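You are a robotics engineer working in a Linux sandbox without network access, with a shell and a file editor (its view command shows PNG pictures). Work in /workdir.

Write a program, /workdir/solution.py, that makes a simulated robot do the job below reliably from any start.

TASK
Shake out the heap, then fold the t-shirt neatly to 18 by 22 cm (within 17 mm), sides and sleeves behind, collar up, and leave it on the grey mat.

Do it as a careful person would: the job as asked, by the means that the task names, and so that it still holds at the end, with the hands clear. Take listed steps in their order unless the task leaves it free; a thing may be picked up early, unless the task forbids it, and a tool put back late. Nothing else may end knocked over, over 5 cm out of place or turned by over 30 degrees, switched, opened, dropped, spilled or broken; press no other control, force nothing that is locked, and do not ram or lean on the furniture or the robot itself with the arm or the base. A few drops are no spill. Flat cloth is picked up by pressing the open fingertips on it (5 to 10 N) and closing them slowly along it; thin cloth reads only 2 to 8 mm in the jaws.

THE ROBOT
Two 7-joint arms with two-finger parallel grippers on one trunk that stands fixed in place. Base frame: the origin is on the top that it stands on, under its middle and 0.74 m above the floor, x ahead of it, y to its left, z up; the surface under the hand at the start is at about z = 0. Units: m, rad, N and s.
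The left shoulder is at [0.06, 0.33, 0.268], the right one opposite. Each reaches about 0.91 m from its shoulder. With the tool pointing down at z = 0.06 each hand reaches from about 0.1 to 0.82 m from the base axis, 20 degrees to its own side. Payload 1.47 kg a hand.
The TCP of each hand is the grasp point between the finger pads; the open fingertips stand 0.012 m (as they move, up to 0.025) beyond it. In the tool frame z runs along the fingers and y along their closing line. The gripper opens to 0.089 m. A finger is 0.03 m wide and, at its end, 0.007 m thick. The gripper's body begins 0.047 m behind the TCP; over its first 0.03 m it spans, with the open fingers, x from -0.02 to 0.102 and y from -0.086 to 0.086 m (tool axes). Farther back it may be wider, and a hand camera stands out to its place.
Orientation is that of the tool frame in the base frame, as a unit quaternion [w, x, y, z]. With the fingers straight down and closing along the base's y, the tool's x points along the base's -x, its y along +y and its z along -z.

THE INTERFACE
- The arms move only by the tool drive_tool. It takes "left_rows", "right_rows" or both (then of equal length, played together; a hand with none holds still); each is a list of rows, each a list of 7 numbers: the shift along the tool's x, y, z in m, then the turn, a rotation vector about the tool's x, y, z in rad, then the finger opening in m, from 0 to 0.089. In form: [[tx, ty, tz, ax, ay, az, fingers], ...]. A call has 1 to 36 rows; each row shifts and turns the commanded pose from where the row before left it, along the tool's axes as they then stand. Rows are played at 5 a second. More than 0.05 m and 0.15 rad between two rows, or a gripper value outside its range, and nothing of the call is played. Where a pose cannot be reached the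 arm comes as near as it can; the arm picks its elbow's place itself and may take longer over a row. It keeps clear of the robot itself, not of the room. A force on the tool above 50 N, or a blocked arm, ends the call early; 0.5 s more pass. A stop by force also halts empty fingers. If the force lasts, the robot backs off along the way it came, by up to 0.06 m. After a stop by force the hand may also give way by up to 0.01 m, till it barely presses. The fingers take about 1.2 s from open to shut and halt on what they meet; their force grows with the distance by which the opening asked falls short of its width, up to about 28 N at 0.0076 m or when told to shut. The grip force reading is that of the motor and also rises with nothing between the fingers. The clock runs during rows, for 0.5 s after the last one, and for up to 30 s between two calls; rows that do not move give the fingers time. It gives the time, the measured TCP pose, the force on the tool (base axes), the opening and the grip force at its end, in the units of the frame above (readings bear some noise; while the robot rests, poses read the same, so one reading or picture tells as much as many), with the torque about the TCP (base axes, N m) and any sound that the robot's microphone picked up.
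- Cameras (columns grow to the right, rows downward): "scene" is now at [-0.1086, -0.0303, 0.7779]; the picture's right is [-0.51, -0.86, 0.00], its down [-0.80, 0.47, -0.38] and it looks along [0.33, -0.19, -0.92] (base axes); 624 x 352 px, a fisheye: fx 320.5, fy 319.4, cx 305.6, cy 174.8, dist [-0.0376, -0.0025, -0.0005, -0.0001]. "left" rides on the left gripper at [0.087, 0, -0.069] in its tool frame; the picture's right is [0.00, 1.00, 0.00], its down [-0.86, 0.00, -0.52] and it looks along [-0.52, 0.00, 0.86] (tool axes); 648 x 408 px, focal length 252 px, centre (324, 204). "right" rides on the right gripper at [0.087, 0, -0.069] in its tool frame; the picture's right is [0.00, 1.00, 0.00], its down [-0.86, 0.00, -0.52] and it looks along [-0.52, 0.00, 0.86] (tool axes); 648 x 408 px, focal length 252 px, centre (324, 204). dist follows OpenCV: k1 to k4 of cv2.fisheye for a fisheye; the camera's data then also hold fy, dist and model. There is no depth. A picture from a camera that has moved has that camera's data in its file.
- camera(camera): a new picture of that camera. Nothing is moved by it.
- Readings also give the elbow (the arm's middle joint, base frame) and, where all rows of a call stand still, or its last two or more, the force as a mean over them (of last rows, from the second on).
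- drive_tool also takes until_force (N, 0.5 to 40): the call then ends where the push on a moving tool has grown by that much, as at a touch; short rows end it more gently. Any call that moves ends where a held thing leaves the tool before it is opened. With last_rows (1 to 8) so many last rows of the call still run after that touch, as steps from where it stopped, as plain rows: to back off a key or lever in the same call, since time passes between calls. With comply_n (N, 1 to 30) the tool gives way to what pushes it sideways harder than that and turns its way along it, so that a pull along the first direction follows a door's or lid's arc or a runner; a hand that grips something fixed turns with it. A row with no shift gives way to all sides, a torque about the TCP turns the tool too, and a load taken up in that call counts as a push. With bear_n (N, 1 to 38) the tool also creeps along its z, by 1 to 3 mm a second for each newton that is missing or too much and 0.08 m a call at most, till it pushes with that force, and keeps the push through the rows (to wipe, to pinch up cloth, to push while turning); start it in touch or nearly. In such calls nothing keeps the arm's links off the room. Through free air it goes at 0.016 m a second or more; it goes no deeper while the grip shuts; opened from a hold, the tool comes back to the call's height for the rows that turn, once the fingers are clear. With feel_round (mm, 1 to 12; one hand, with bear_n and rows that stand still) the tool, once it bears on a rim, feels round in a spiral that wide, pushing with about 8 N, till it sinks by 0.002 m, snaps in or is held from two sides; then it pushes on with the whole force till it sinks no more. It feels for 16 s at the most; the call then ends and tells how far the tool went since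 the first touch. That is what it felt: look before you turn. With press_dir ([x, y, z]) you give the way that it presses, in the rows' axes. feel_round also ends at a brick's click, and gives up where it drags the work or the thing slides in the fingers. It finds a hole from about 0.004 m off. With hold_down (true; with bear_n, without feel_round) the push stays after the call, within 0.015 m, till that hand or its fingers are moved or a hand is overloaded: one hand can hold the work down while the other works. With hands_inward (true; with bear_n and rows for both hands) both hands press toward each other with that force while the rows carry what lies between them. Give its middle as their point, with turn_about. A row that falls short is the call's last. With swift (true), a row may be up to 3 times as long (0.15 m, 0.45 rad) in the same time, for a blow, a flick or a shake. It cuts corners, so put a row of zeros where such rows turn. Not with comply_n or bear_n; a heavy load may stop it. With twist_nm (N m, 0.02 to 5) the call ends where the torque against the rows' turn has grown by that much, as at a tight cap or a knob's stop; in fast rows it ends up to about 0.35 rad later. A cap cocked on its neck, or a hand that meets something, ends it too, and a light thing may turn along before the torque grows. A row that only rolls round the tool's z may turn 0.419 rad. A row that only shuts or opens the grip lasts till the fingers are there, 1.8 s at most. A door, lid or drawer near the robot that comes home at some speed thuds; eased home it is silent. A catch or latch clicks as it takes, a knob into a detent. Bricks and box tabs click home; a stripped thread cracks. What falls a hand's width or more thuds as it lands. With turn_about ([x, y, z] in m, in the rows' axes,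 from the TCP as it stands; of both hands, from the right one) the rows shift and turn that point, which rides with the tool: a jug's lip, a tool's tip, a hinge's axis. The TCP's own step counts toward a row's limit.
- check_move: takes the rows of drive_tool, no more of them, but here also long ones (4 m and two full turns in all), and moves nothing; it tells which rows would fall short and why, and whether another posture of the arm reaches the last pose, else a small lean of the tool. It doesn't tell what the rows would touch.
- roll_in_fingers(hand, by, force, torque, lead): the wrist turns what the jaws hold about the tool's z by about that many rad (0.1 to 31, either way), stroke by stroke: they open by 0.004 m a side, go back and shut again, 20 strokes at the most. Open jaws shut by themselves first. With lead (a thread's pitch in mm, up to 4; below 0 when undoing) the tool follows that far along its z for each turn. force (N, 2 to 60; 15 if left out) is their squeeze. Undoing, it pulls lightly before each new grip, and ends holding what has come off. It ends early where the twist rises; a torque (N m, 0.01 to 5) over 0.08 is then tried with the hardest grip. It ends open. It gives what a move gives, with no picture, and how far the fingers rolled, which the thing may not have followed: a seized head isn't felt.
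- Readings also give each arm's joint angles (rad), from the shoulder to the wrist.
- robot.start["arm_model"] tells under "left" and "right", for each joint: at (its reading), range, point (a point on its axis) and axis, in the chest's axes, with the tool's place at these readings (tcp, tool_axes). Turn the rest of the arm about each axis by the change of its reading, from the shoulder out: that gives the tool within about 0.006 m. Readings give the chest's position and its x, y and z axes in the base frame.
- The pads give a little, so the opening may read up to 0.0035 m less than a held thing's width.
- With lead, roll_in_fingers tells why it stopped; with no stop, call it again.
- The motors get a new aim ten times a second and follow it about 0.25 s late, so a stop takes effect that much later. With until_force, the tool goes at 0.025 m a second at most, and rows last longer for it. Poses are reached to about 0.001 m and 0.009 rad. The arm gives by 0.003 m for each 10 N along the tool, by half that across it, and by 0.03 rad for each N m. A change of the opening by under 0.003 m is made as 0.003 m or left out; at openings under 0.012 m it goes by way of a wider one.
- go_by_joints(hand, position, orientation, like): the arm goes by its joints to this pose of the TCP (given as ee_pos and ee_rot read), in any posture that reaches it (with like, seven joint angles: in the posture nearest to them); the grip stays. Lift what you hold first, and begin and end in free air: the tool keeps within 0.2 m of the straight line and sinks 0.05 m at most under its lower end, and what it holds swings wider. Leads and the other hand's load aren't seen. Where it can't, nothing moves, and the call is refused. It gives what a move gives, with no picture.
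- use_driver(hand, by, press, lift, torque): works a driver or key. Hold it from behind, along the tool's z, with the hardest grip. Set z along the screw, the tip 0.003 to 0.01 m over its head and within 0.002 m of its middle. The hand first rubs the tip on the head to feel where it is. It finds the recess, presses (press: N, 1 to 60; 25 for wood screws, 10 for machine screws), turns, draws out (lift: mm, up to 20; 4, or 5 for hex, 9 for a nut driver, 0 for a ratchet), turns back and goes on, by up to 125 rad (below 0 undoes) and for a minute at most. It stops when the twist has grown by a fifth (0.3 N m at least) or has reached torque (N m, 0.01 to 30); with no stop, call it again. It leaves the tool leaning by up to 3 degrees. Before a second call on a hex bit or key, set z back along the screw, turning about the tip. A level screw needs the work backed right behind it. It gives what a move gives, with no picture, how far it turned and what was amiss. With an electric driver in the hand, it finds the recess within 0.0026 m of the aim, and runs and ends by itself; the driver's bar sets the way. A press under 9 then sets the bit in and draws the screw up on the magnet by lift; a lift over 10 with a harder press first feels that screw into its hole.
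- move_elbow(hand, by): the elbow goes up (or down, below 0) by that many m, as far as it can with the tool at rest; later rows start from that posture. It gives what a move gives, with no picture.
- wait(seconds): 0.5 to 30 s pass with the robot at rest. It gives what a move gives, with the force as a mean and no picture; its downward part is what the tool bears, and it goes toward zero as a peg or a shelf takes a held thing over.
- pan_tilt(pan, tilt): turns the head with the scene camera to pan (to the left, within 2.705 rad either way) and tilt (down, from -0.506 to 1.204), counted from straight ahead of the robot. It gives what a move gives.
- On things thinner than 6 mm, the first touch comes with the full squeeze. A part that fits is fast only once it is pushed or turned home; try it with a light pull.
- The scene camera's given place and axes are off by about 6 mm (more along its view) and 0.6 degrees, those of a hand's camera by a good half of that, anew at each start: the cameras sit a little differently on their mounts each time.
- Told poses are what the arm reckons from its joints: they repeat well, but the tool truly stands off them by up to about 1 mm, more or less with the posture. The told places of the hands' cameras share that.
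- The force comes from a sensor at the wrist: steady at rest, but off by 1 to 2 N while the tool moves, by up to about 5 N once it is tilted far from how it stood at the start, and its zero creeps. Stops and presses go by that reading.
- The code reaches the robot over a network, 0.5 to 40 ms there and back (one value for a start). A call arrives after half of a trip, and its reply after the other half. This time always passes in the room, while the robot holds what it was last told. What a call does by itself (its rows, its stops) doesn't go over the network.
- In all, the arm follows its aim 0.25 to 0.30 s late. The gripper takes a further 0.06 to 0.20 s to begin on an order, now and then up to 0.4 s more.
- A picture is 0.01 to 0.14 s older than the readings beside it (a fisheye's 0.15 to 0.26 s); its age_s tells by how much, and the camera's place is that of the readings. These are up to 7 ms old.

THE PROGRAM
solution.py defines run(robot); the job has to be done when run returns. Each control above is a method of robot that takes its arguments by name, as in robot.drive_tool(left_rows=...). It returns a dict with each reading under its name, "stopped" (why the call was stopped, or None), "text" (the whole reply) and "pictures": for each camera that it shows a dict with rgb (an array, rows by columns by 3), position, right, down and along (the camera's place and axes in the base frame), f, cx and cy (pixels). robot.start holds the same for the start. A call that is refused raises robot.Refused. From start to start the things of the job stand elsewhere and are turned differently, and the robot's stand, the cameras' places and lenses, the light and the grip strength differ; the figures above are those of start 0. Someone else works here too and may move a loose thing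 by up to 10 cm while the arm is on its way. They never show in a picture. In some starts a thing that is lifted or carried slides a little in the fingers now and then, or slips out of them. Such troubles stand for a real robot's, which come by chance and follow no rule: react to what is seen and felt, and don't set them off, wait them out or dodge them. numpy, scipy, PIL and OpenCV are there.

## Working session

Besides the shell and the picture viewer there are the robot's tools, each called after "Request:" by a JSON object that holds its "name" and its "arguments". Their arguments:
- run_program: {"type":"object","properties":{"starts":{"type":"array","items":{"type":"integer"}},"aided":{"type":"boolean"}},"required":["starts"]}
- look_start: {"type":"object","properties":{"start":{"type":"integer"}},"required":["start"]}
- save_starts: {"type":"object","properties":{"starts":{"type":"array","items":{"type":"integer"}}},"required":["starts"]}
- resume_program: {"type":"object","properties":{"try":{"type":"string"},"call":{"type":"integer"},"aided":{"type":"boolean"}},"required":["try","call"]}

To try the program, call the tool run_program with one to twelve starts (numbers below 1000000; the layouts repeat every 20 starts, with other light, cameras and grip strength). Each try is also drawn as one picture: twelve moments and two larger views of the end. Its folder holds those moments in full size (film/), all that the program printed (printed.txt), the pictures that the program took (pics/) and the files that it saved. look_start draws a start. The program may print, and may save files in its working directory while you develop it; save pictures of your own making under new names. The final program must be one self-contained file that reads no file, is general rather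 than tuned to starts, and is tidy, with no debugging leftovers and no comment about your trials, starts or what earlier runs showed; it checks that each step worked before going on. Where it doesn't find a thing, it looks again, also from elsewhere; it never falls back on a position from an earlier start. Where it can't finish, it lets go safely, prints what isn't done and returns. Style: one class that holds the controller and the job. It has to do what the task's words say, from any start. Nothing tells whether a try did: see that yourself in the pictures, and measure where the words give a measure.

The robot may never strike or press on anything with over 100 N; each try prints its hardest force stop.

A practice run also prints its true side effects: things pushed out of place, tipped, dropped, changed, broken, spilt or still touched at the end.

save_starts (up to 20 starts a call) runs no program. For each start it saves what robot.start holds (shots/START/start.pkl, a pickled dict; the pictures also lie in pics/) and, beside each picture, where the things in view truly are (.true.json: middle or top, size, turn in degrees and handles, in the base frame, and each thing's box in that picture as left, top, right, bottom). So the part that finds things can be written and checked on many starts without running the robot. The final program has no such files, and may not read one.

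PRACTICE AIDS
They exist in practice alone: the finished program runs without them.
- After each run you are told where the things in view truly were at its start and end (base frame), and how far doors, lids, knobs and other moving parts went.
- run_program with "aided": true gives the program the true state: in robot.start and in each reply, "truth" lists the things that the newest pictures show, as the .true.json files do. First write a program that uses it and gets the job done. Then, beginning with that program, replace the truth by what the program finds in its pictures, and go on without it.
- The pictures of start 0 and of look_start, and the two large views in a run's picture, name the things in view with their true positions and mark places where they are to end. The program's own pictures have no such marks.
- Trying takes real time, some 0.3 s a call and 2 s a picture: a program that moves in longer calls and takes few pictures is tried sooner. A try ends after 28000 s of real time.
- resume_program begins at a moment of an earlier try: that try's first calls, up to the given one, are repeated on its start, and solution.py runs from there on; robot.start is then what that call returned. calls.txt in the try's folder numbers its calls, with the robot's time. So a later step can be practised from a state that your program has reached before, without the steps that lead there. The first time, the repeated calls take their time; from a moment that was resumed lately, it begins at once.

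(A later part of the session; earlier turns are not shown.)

View /workdir/pics/s.png

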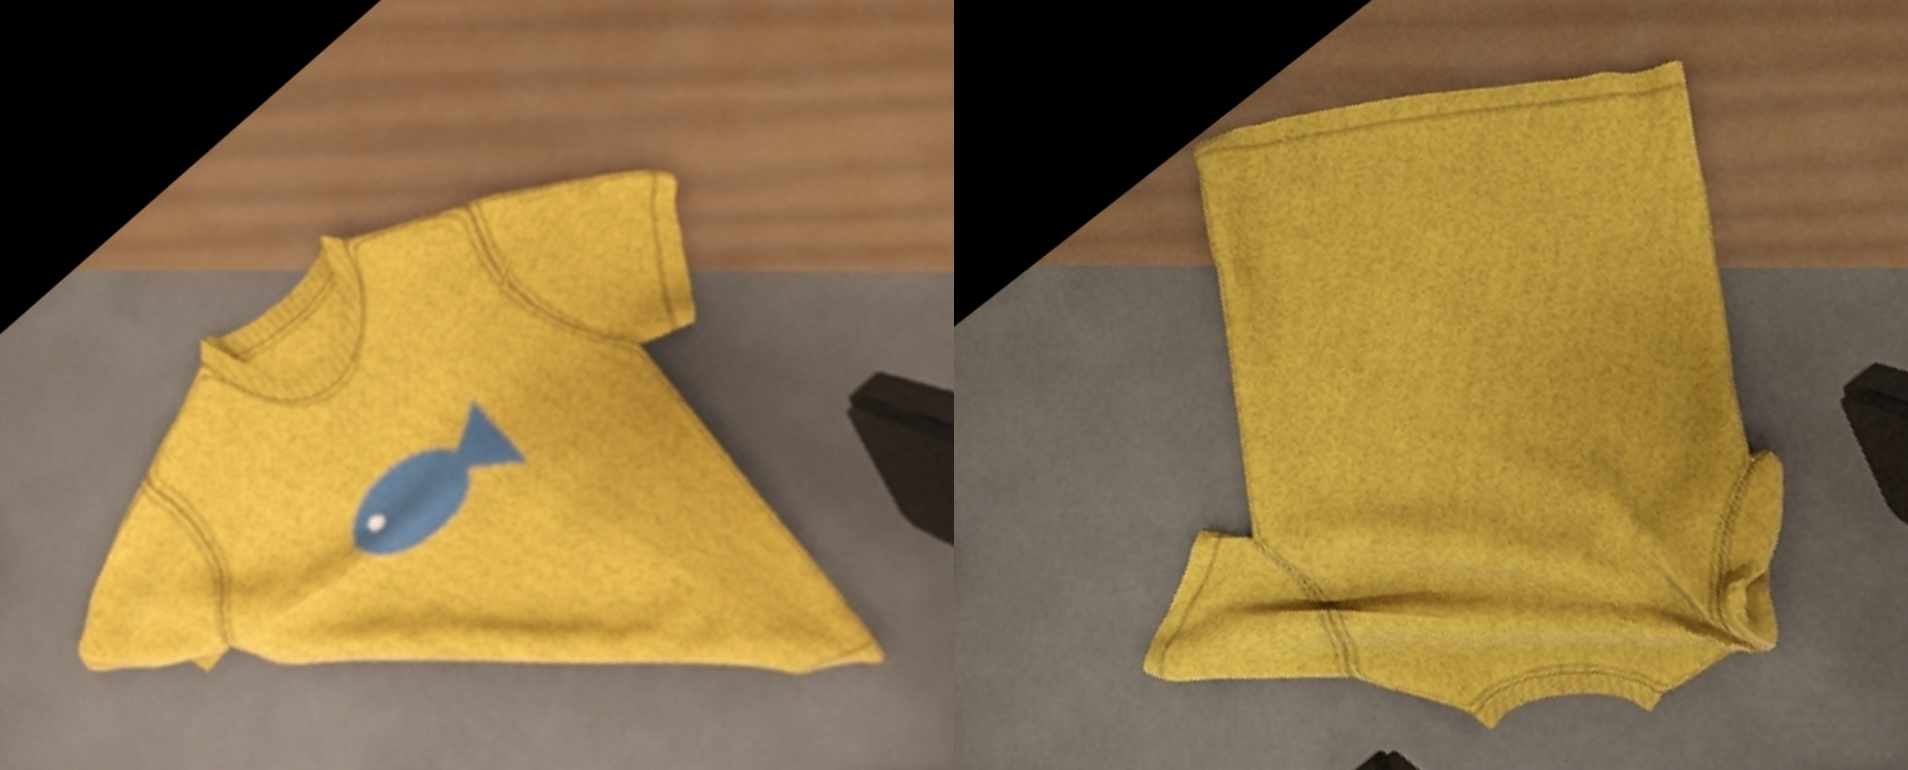

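```bash
cd /workdir && ls -la . dev && cat dev/lib0.py dev/kin.py dev/lib1.py
```

```text
.:
total 44
drwxr-xr-x  7 agent agent  4096 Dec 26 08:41 .
drwxr-xr-x 22 root  root   4096 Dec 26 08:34 ..
drwxr-xr-x  2 agent agent  4096 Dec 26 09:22 dev
drwxr-xr-x  2 agent agent  4096 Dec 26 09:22 pics
drwxr-xr-x 19 agent agent  4096 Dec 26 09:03 runs
drwxr-xr-x 22 agent agent  4096 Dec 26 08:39 shots
-rw-r--r--  1 agent agent 14507 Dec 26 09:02 solution.py
drwxr-xr-x  3 agent agent  4096 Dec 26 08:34 start0

dev:
total 64
drwxr-xr-x 2 agent agent 4096 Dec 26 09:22 .
drwxr-xr-x 7 agent agent 4096 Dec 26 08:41 ..
-rw-r--r-- 1 agent agent 1587 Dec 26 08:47 armdata.py
-rw-r--r-- 1 agent agent  701 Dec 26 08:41 e1.py
-rw-r--r-- 1 agent agent 2898 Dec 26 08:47 e2.py
-rw-r--r-- 1 agent agent 3241 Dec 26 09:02 e3.py
-rw-r--r-- 1 agent agent  980 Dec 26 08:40 geo.py
-rw-r--r-- 1 agent agent 1279 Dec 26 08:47 kin.py
-rw-r--r-- 1 agent agent 3424 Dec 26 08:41 lib0.py
-rw-r--r-- 1 agent agent 1272 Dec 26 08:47 lib1.py
-rw-r--r-- 1 agent agent 3704 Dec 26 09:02 lib2.py
-rw-r--r-- 1 agent agent  536 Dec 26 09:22 looks.py
-rw-r--r-- 1 agent agent 1238 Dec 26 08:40 maps.py
-rw-r--r-- 1 agent agent  743 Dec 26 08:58 sheet.py
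-rw-r--r-- 1 agent agent  244 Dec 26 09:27 t.py
-rw-r--r-- 1 agent agent  506 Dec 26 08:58 tr.py
import numpy as np, cv2, time
from scipy.spatial.transform import Rotation as Rot
np.set_printoptions(precision=3,suppress=True,linewidth=160)
OPEN=0.089
def down(yaw,tilt=0.0):
    """tool x (camera side) points along yaw; tilt>0 leans the fingers toward +yaw direction"""
    x=np.array([np.cos(yaw),np.sin(yaw),0]);z=np.array([0,0,-1.]);y=np.cross(z,x)
    return np.column_stack([x*np.cos(tilt)-z*np.sin(tilt),y,z*np.cos(tilt)+x*np.sin(tilt)])
def frame(z,x):
    z=np.array(z,float);z/=np.linalg.norm(z);x=np.array(x,float);x-=z*(x@z);x/=np.linalg.norm(x)
    return np.column_stack([x,np.cross(z,x),z])
class B:
    def __init__(s,robot):
        s.r=robot;s.last=robot.start;s.grip={h:(OPEN if robot.start[h+'_opening']>.08 else (0 if robot.start[h+'_opening']<.015 else robot.start[h+'_opening'])) for h in('left','right')};s.t0=time.time()
    def call(s,name,**k):
        t=time.time()
        o=getattr(s.r,name)(**k)
        if 'left_ee_pos' in o: s.last=o
        if o.get('stopped'): print('  STOPPED',o['stopped'])
        return o
    def pos(s,h): return np.array(s.last[h+'_ee_pos'])
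    def rot(s,h):
        w,x,y,z=s.last[h+'_ee_rot'];return Rot.from_quat([x,y,z,w]).as_matrix()
    def show(s,tag=''):
        l=s.last
        print(tag,'t=%.1f real=%.0f'%(l['time'],time.time()-s.t0))
        for h in('left','right'): print('   ',h,s.pos(h),'op',l[h+'_opening'],'gf',l[h+'_grasp_force'],'F',l[h+'_ft_force'],'q',np.array(l[h+'_joint angles']))
        for t in l.get('truth',[]) if isinstance(l.get('truth',[]),list) else [l['truth']]:
            if 'shirt' in str(t): print('    ',t)
    def rows(s,h,poses):
        p,R=s.pos(h),s.rot(h);out=[]
        for q,Q,g in poses:
            out.append([*map(float,R.T@(q-p)),*map(float,Rot.from_matrix(R.T@Q).as_rotvec()),float(g)]);p,R=q,Q
        return out
    def play(s,paths,**k):
        n=len(next(iter(paths.values())))
        rows={h:s.rows(h,P) for h,P in paths.items()}
        for i in range(0,n,36):
            o=s.call('drive_tool',**{h+'_rows':r[i:i+36] for h,r in rows.items()},**k)
            if o.get('stopped'): break
        for h,P in paths.items(): s.grip[h]=P[-1][2]
        return o
    def path(s,goals,step=.045,turn=.14):
        """goals: hand -> list of (p,R,g)"""
        cur={h:(s.pos(h),s.rot(h),s.grip[h]) for h in goals};P={h:[] for h in goals}
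        for i in range(len(next(iter(goals.values())))):
            n=1;seg={}
            for h in goals:
                p,R,g=goals[h][i];p0,R0,g0=cur[h]
                p=p0 if p is None else np.array(p,float);R=R0 if R is None else R;g=g0 if g is None else g
                w=Rot.from_matrix(R0.T@R).as_rotvec();seg[h]=(p0,R0,p,w,g)
                n=max(n,int(np.ceil(np.linalg.norm(p-p0)/step)),int(np.ceil(np.linalg.norm(w)/turn)));cur[h]=(p,R,g)
            for h,(p0,R0,p,w,g) in seg.items():
                P[h]+=[(p0+(p-p0)*j/n,R0@Rot.from_rotvec(w*j/n).as_matrix(),g) for j in range(1,n+1)]
        return P
    def go(s,h,p=None,R=None,g=None,step=.045,turn=.14,**k):
        return s.play(s.path({h:[(p,R,g)]},step,turn),**k)
    def goj(s,h,p,R,like=None):
        x,y,z,w=Rot.from_matrix(R).as_quat()
        k={} if like is None else {'like':[float(a) for a in like]}
        return s.call('go_by_joints',hand=h,position=[float(a) for a in p],orientation=[w,x,y,z],**k)
    def cam(s,c):
        o=s.call('camera',camera=c);return o['pictures'][c]
import numpy as np
from scipy.spatial.transform import Rotation as Rot
class Arm:
    def __init__(s,m,chest):
        s.at=np.array(m['at']);s.rng=np.array(m['range']);s.pt=np.array(m['point'])+chest;s.ax=np.array(m['axis'])
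        s.ax/=np.linalg.norm(s.ax,axis=1)[:,None];s.tcp=np.array(m['tcp'])+chest;s.R=np.array(m['tool_axes']).T
    def fk(s,q):
        R=np.eye(3);t=np.zeros(3);P=[];A=[]
        Rs=Rot.from_rotvec(s.ax*(q-s.at)[:,None]).as_matrix()
        for i in range(7):
            P.append(R@s.pt[i]+t);A.append(R@s.ax[i])
            t=t+R@(s.pt[i]-Rs[i]@s.pt[i]);R=R@Rs[i]
        return R@s.tcp+t,R@s.R,np.array(P),np.array(A)
    def ik(s,p,R,q0,pref=None,it=60):
        q=np.array(q0,float)
        for k in range(it):
            a,Ra,P,A=s.fk(q)
            e=np.r_[p-a,.3*Rot.from_matrix(R@Ra.T).as_rotvec()]
            if np.linalg.norm(e)<1e-3 and (pref is None or k>it//2):break
            J=np.vstack([np.cross(A,a-P).T,.3*A.T]);Ji=J.T@np.linalg.inv(J@J.T+1e-3*np.eye(6))
            d=Ji@e
            if pref is not None and k<it//2:
                g=np.zeros(7);g[2]=-.5*q[2];d+=(np.eye(7)-np.linalg.pinv(J)@J)@g
            d*=min(1,.4/(np.abs(d).max()+1e-9));q=np.clip(q+d,s.rng[:,0]+.03,s.rng[:,1]-.03)
        return q,np.linalg.norm(e)
class C(B):
    def __init__(s,robot,arms=None):
        super().__init__(robot)
        s.arm={h:Arm(ARM[h],np.array([0,0,.268])) for h in('left','right')}
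    def tee(s):
        T=[t for t in s.last.get('truth',[]) if 'shirt' in t['name']]
        return T[0] if T else None
    def own(s): return np.array(s.tee()['own_corners'])
    def sol(s,h,p,R):
        sh=np.array([.06,.33 if h=='left' else -.33]);a=np.arctan2(p[1]-sh[1],p[0]-sh[0]);best=None
        for j7 in(0,-1.6,1.6):
            q,e=s.arm[h].ik(np.array(p,float),R,[a,0,0,1.2,0,1.2,j7],pref=1)
            c=e*1000+.2*np.abs(q[[2,4,6]]).sum()
            if best is None or c<best[0]:best=(c,q,e)
        if best[2]>3e-3:print('  IK poor',h,p,best[2])
        return best[1]
    def jump(s,h,p,R):
        try: return s.goj(h,p,R,s.sol(h,p,R))
        except s.r.Refused as e: print('  refused',e);return s.go(h,p,R)
    def pinch(s,goals,w=.05,force=6):
        s.play(s.path({h:[([p[0],p[1],.034],R,w)] for h,(p,R) in goals.items()}));s.show('low')
        rows=[[0,0,0,0,0,0,w]]*4+[[0,0,0,0,0,0,float(g)] for g in np.linspace(w,0,7)[1:]]+[[0,0,0,0,0,0,0.]]*2
        o=s.call('drive_tool',**{h+'_rows':rows for h in goals},bear_n=force)
        for h in goals:s.grip[h]=0.
        s.show('pinched')
```

```bash
cd /workdir && cat dev/lib2.py dev/e3.py dev/geo.py dev/sheet.py dev/looks.py dev/tr.py; head -c 1500 dev/armdata.py; ls runs
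```

```text
from scipy import ndimage as ndi
SH={'left':np.array([.06,.33]),'right':np.array([.06,-.33])}
HANDS=('left','right')
def wrap(a): return (a+np.pi)%(2*np.pi)-np.pi
def unit(v): v=np.asarray(v,float);return v/(np.linalg.norm(v)+1e-12)
def ang(v): return np.arctan2(v[1],v[0])
def dirv(a): return np.array([np.cos(a),np.sin(a)])
def project(pic,P):
    d=np.asarray(P,float)-np.asarray(pic['position'])
    x=d@np.asarray(pic['right']);y=d@np.asarray(pic['down']);z=d@np.asarray(pic['along'])
    if pic.get('model')=='fisheye':
        r=np.hypot(x,y)+1e-12;th=np.arctan2(r,z);k=pic['dist'];t2=th*th
        td=th*(1+t2*(k[0]+t2*(k[1]+t2*(k[2]+t2*k[3]))))
        u=pic['cx']+pic['f']*td*x/r;v=pic['cy']+pic['fy']*td*y/r
        u=np.where(th<1.4,u,-1e4)
    else:
        zz=np.where(z>1e-3,z,1e-6);u=pic['cx']+pic['f']*x/zz;v=pic['cy']+pic['f']*y/zz
    return np.stack([u,v],-1)
RES=.002;X0,Y0=-.1,-.85
GX,GY=np.meshgrid(np.arange(X0,.85,RES),np.arange(Y0,.85,RES),indexing='ij')
def warp(pic,img,z=.004):
    uv=project(pic,np.stack([GX,GY,GX*0+z],-1)).astype(np.float32)
    return cv2.remap(img,uv[...,0],uv[...,1],cv2.INTER_LINEAR)
def yellow(rgb):
    L=np.log(cv2.GaussianBlur(rgb.astype(np.float32),(0,0),.8)+6)
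    return 2*L[...,1]-L[...,0]-L[...,2]
def biggest(m):
    l,n=ndi.label(m)
    if not n:return m
    return ndi.binary_fill_holes(l==1+np.argmax(np.bincount(l.ravel())[1:]))
def shirt_mask(pic,z=.004):
    return biggest(ndi.binary_opening(warp(pic,yellow(pic['rgb']),z)>.3,iterations=1))
def pts(m): return np.stack([GX[m],GY[m]],-1)
def tip(P,d,inset=.012):
    t=P[np.argmax(P@d)];n=P[np.linalg.norm(P-t,axis=1)<.035];v=unit(n.mean(0)-t)
    return t+inset*v,v
class D(C):
    def azi(s,h,p): return ang(np.asarray(p)[:2]-SH[h])
    def yaw(s,h): return ang(s.rot(h)[:,0])
    def pick_yaw(s,h,a,p):
        z=s.azi(h,p);return z+(a-z+np.pi/2)%np.pi-np.pi/2
    def pinch(s,goals,w=.04,force=6):
        s.play(s.path({h:[([p[0],p[1],.08],R,w),([p[0],p[1],.033],R,w)] for h,(p,R) in goals.items()}))
        rows=[[0,0,0,0,0,0,w]]*2+[[0,0,0,0,0,0,float(g)] for g in np.linspace(w,0,5)[1:]]+[[0,0,0,0,0,0,0.]]
        o=s.call('drive_tool',**{h+'_rows':rows for h in goals},bear_n=force)
        for h in goals:s.grip[h]=0.
        s.show('pinched')
    def park(s,hands=HANDS):
        s.play(s.path({h:[([*s.pos(h)[:2],max(.14,s.pos(h)[2])],None,None),([.33,SH[h][1]*1.2,.3],down(0),None)] for h in hands}))
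    def overview(s):
        pic=s.cam('scene');return shirt_mask(pic)
    def view(s,h,c,z=.36):
        a=s.azi(h,c);R=down(a,.42);p=np.array([*c,z])-R@[.087,0,-.069]+np.r_[dirv(a)*-.02,0]
        s.go(h,p,R,OPEN);return s.cam(h)
    def hang_len(s,h):
        pic=s.cam('scene');p=s.pos(h);n=unit(p[:2]-pic['position'][:2]);t=np.array([-n[1],n[0]])
        a,z=np.meshgrid(np.arange(-.2,.2,.004),np.arange(0,p[2],.004))
        uv=project(pic,np.stack([p[0]+a*t[0],p[1]+a*t[1],z],-1)).astype(np.float32)
        m=biggest(cv2.remap(yellow(pic['rgb']),uv[...,0],uv[...,1],cv2.INTER_LINEAR)>.3)
        return p[2]-z[m].min() if m.any() else 0
    def shake(s,hands,amp=.12,n=2,d=(0,0,1)):
        P={h:[(s.pos(h)-np.array(d)*amp*k,s.rot(h),0.) for k in [1,1,0,0]*n] for h in hands}
        s.play(P,swift=True)
    def stretch(s,limit=.56,force=2.5):
        for i in range(12):
            a,b=s.pos('left'),s.pos('right');d=unit(a-b);w=np.linalg.norm(a-b)
            T=(np.array(s.last['right_ft_force'])-s.last['left_ft_force'])@d/2
            print('   stretch',round(w,3),round(T,2))
            if T>force or w>limit:break
            st=.02 if T<.7 else .007
            s.play(s.path({'left':[(a+d*st,None,0)],'right':[(b-d*st,None,0)]}))
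        return w,T
def one_hand(b,h,rng):
    sg=1 if h=='left' else -1
    p=b.pos(h);b.go(h,[p[0],p[1],.3]);q=[.36,sg*.2,.56];b.go(h,q,down(b.azi(h,q),.3));b.shake([h]);b.show('hang')
    L=b.hang_len(h);print('hang length',L)
    y0=-.25 if h=='left' else .14
    q=np.array([.36,-.25,L+.03])
    if h=='right':
        goals=[([.36,-.3,min(.56,L+.02)],down(0),0),([.36,-.3+.35*L,.6*L],None,0),([.36,-.3+L+.02,.04],down(.6),0)]
    else:
        goals=[([.36,.08,min(.56,L+.02)],down(-.6),0),([.36,.08-.35*L,.6*L],None,0),([.36,.08-min(L+.02,.38),.04],down(-1.),0)]
    b.play(b.path({h:goals}));b.show('strip');b.go(h,g=.05);b.park([h])
def two_hand(b,p,q,w,rng):
    if p[1]<q[1]:p,q=q,p
    a=ang(p-q);G={'left':(p,down(b.pick_yaw('left',a,p))),'right':(q,down(b.pick_yaw('right',a,q)))}
    print('two hand',p,q)
    b.pinch(G,w)
    d=np.linalg.norm(p-q);turn=wrap(np.pi/2-a);RZ=Rot.from_euler('z',turn).as_matrix()
    R={h:RZ@G[h][1] for h in HANDS}
    mk=lambda L,d:{'left':[([x,-.06+d/2,z],R['left'],0) for x,z in L],'right':[([x,-.06-d/2,z],R['right'],0) for x,z in L]}
    b.play(b.path({h:[([*G[h][0],.25],None,0)] for h in HANDS}))
    b.play(b.path(mk([(.36,.48)],d*.95)));b.cam('scene');b.shake(HANDS)
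    d,T=b.stretch();b.cam('scene');b.show('stretched')
    b.play(b.path(mk([(.36,.48)],d-.03)));b.shake(HANDS,d=(1,0,0),amp=.1);b.cam('scene');b.show('shaken')
    b.play(b.path(mk([(.56,.42),(.53,.3),(.24,.05)],d-.015)));b.show('laid')
    b.play(b.path({h:[(None,None,.05)] for h in HANDS}));b.park()
def look(b):
    m=b.overview();P=pts(m);c=(P.min(0)+P.max(0))/2;h='left' if c[1]>-.05 else 'right'
    pic=b.view(h,c,.42);b.show('look');m=shirt_mask(pic);print('area',m.sum()*RES**2);return pts(m)
def ends(P):
    H=cv2.convexHull(P.astype(np.float32))[:,0];Dm=np.linalg.norm(H[:,None]-H,axis=2);i,j=np.unravel_index(Dm.argmax(),Dm.shape)
    return unit(H[i]-H[j])
def run(robot):
    b=D(robot);b.show('start');c=np.array(b.tee()['centre'])
    rng=np.random.default_rng(int(robot.start['pictures']['scene']['rgb'].sum()));mode=int(rng.integers(3));w=[.03,.045][rng.integers(2)];print('MODE',mode,w)
    b.call('pan_tilt',pan=0,tilt=.95)
    b.jump('left',[.33,.4,.3],down(0));b.jump('right',[.33,-.4,.3],down(0))
    o=b.own();h='right'
    if mode==2:
        b.go(h,[c[0]+.0,c[1],.17],down(b.azi(h,c)),.06);b.go(h,[c[0],c[1],.095]);b.go(h,g=0);b.show('top')
    else:
        pic=b.view(h,c[:2],.33);P=pts(shirt_mask(pic));k=2+mode
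        if np.linalg.norm(o[k][:2]-SH[h])<.2:k=5-k
        p,v=tip(P,unit((o[k]-c)[:2]),.01);print('tip',k,p,o[k])
        b.pinch({h:(p,down(b.pick_yaw(h,ang(v)+np.pi/2,p)))},w)
    one_hand(b,h,rng);P=look(b)
    if mode==2:
        p,v=tip(P,np.array([0,-1.]));b.park(['left'])
        b.pinch({h:(p,down(b.pick_yaw(h,ang(v),p)))},w);one_hand(b,h,rng);P=look(b)
    d=ends(P);b.park();two_hand(b,tip(P,d)[0],tip(P,-d)[0],w,rng);P=look(b)
    t=b.tee();o=b.own()
    if t['lies_open']>.65:
        cc=np.array(t['centre'])[:2];p,q=[tip(P[np.linalg.norm(P-o[k][:2],axis=1)<.05],unit(o[k][:2]-cc),.018)[0] for k in(0,1)]
    else:
        q=tip(P,np.array([1.,0]))[0];E=[tip(P,np.array([-.5,s]))[0] for s in(1,-1)];p=max(E,key=lambda e:abs(e[1]-q[1]))
    b.park();two_hand(b,p,q,w,rng);look(b)
import numpy as np, cv2, json, pickle
def project(pic,P):
    d=np.asarray(P,float)-np.asarray(pic['position'])
    x=d@np.asarray(pic['right']);y=d@np.asarray(pic['down']);z=d@np.asarray(pic['along'])
    if pic.get('model')=='fisheye':
        r=np.hypot(x,y)+1e-12;th=np.arctan2(r,z);k=pic['dist'];t2=th*th
        td=th*(1+t2*(k[0]+t2*(k[1]+t2*(k[2]+t2*k[3]))))
        u=pic['cx']+pic['f']*td*x/r;v=pic['cy']+pic['fy']*td*y/r
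        u=np.where(th<1.4,u,-1e4)
    else:
        zz=np.where(z>1e-3,z,1e-6);u=pic['cx']+pic['f']*x/zz;v=pic['cy']+pic['f']*y/zz
    return np.stack([u,v],-1)
def top(pic,x0=-.4,x1=.8,y0=-.8,y1=.8,res=.003,z=0):
    xs=np.arange(x1,x0,-res);ys=np.arange(y1,y0,-res)
    X,Y=np.meshgrid(xs,ys,indexing='ij')
    uv=project(pic,np.stack([X,Y,X*0+z],-1)).astype(np.float32)
    return cv2.remap(pic['rgb'],uv[...,0],uv[...,1],cv2.INTER_LINEAR)
def load(png):
    p=json.load(open(png[:-4]+'.json'));p['rgb']=cv2.imread(png)[...,::-1].copy();return p
import sys,glob,cv2,numpy as np,os
def sheet(files,out,cols=3,w=624):
    ims=[]
    for f in files:
        im=cv2.imread(f);h=int(w*408/648);s=min(w/im.shape[1],h/im.shape[0]);im=cv2.resize(im,None,fx=s,fy=s,interpolation=cv2.INTER_AREA)
        c=np.zeros((h,w,3),np.uint8);c[:im.shape[0],:im.shape[1]]=im[:h,:w]
        cv2.putText(c,f.split('/')[1][4:]+' '+os.path.basename(f)[:-4],(5,20),0,.6,(0,255,0),2);ims.append(c)
    while len(ims)%cols:ims.append(ims[0]*0)
    cv2.imwrite(out,np.vstack([np.hstack(ims[j:j+cols]) for j in range(0,len(ims),cols)]))
if __name__=='__main__':
    F=[f for p in sys.argv[3:] for f in sorted(glob.glob(p)) if '/000_' not in f]
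    sheet(F,'pics/s.png',int(sys.argv[1]),int(sys.argv[2]));print(len(F))
import sys,glob,cv2,numpy as np,os
sys.path.insert(0,'dev')
from geo import *
rows=[]
for r in sys.argv[2:]:
    F=[f for f in sorted(glob.glob(r+'/pics/*.png')) if 'scene' not in f and '/000_' not in f]
    ims=[]
    for f in F:
        p=load(f)
        if p['position'][2]<.4:continue
        im=top(p,.12,.68,-.42,.3,.0015)[...,::-1].copy();cv2.putText(im,r[9:]+' '+os.path.basename(f)[:-4],(5,20),0,.6,(0,255,0),2);ims.append(im)
    ims=(ims+[ims[0]*0]*4)[:4];rows.append(np.hstack(ims))
cv2.imwrite(sys.argv[1],np.vstack(rows))
import sys,ast,numpy as np
np.set_printoptions(precision=3,suppress=True,linewidth=170)
for l in open(sys.argv[1]):
    if l.strip().startswith("{'name'"):
        t=ast.literal_eval(l.strip());o=np.array(t['own_corners']+[t['neck']])
        d=lambda i,j:round(float(np.linalg.norm(o[i]-o[j])),3)
        print('     open',t['lies_open'],o.tolist(),'01',d(0,1),'02',d(0,2),'03',d(0,3),'12',d(1,2),'13',d(1,3),'23',d(2,3),'0n',d(0,4),'1n',d(1,4))
    elif not l.startswith('    '): print(l.rstrip()[:150])
ARM={'left': {'at': [0.52709, 0.17977, 0.19792, 1.69611, -0.0377, 1.26938, -2.40925], 'range': [[-3.05433, 3.05433], [-2.02458, 2.05949], [-3.05433, 3.05433], [-0.05236, 3.15905], [-3.05433, 3.05433], [-1.65806, 3.10669], [-3.05433, 3.05433]], 'point': [[0.06, 0.33, 0.0], [0.06, 0.33, 0.0], [0.1053, 0.3037, 0.2883], [0.1439, 0.2693, 0.2791], [0.4059, 0.0372, 0.2514], [0.4059, 0.0372, 0.2514], [0.4625, -0.0136, 0.1544]], 'axis': [[0.0, 0.0, -1.0], [0.503, 0.8643, 0.0], [-0.1545, 0.0899, -0.9839], [0.6604, 0.7501, -0.0351], [-0.7098, 0.6388, 0.2969], [0.6692, 0.7431, 0.0009], [-0.0006, -0.0007, 1.0]], 'slides': [False, False, False, False, False, False, False], 'tcp': [0.4626, -0.0135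, 0.0046], 'tool_axes': [[-1.0, 0.0008, -0.0006], [0.0008, 1.0, 0.0007], [0.0006, 0.0007, -1.0]]}, 'right': {'at': [-1.25908, -0.41364, 0.77196, 2.21133, 0.29932, 1.24896, 2.5117], 'range': [[-3.05433, 3.05433], [-2.02458, 2.05949], [-3.05433, 3.05433], [-0.05236, 3.15905], [-3.05433, 3.05433], [-1.65806, 3.10669], [-3.05433, 3.05433]], 'point': [[0.06, -0.33, 0.0], [0.06, -0.33, 0.0], [0.0239, -0.2179, 0.2683], [0.0693, -0.2395, 0.2834], [0.3645, -0.4257, 0.2453], [0.3645, -0.4257, 0.2453], [0.426, -0.4705, 0.1483]], 'axis': [[0.0, 0.0, 1.0], [0.9518, 0.3067, 0.0], [-0.1233, 0.3826, 0.9157], [0.4861, 0.8277, -0.2804], [0.7673, -0.5578, -0.3163], [0.5878, 0.809, -0.0006], [-0.0003, -0.0005, -1.0]], 'slides': [False, False, False, False, False, False, False], 'tcp': [0.4259, -0.4705, -0.0015], 'tool002_start1
003_start7
004_start1
004_start11
004_start7
005_start1
005_start11
005_start12
005_start19
005_start21
005_start27
005_start31
005_start32
005_start39
005_start41
005_start47
005_start7
```

View /workdir/start0/pics/000_scene.png

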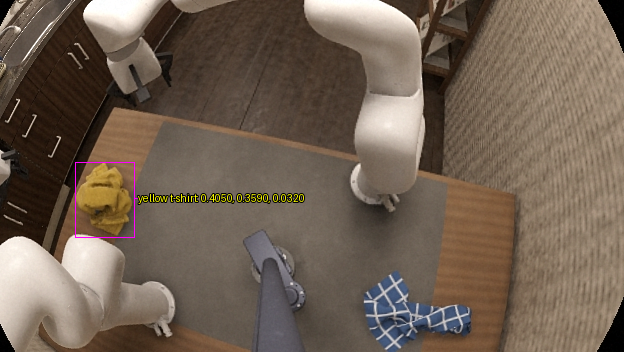

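```bash
cd /workdir && python3 dev/looks.py pics/l1.png runs/005_start1 runs/005_start11 runs/005_start12 runs/005_start19 && python3 dev/looks.py pics/l2.png runs/005_start21 runs/005_start27 runs/005_start31 runs/005_start39; ls pics shots/0 shots/0/pics; cat shots/0/pics/*scene.true.json
```

```text
pics:
heap.png
l1.png
l2.png
m0.png
m1.png
s.png
s1.png
s2.png
s3.png
top.png

shots/0:
pics
start.pkl

shots/0/pics:
000_left.json
000_left.png
000_left.true.json
000_right.json
000_right.png
000_right.true.json
000_scene.json
000_scene.png
000_scene.true.json
{"time_s": 0.0, "things": [{"name": "yellow t-shirt", "centre": [0.405, 0.359, 0.032], "corners": [[0.499, 0.413, 0.002], [0.283, 0.359, 0.004], [0.305, 0.307, 0.004], [0.529, 0.328, 0.009]], "top_z": 0.112, "own_corners": [[0.363, 0.291, 0.001], [0.399, 0.355, 0.001], [0.514, 0.34, 0.001], [0.311, 0.359, 0.001]], "lies_open": 0.2, "neck": [0.473, 0.413, 0.005], "box": [75, 162, 134, 237]}]}
```

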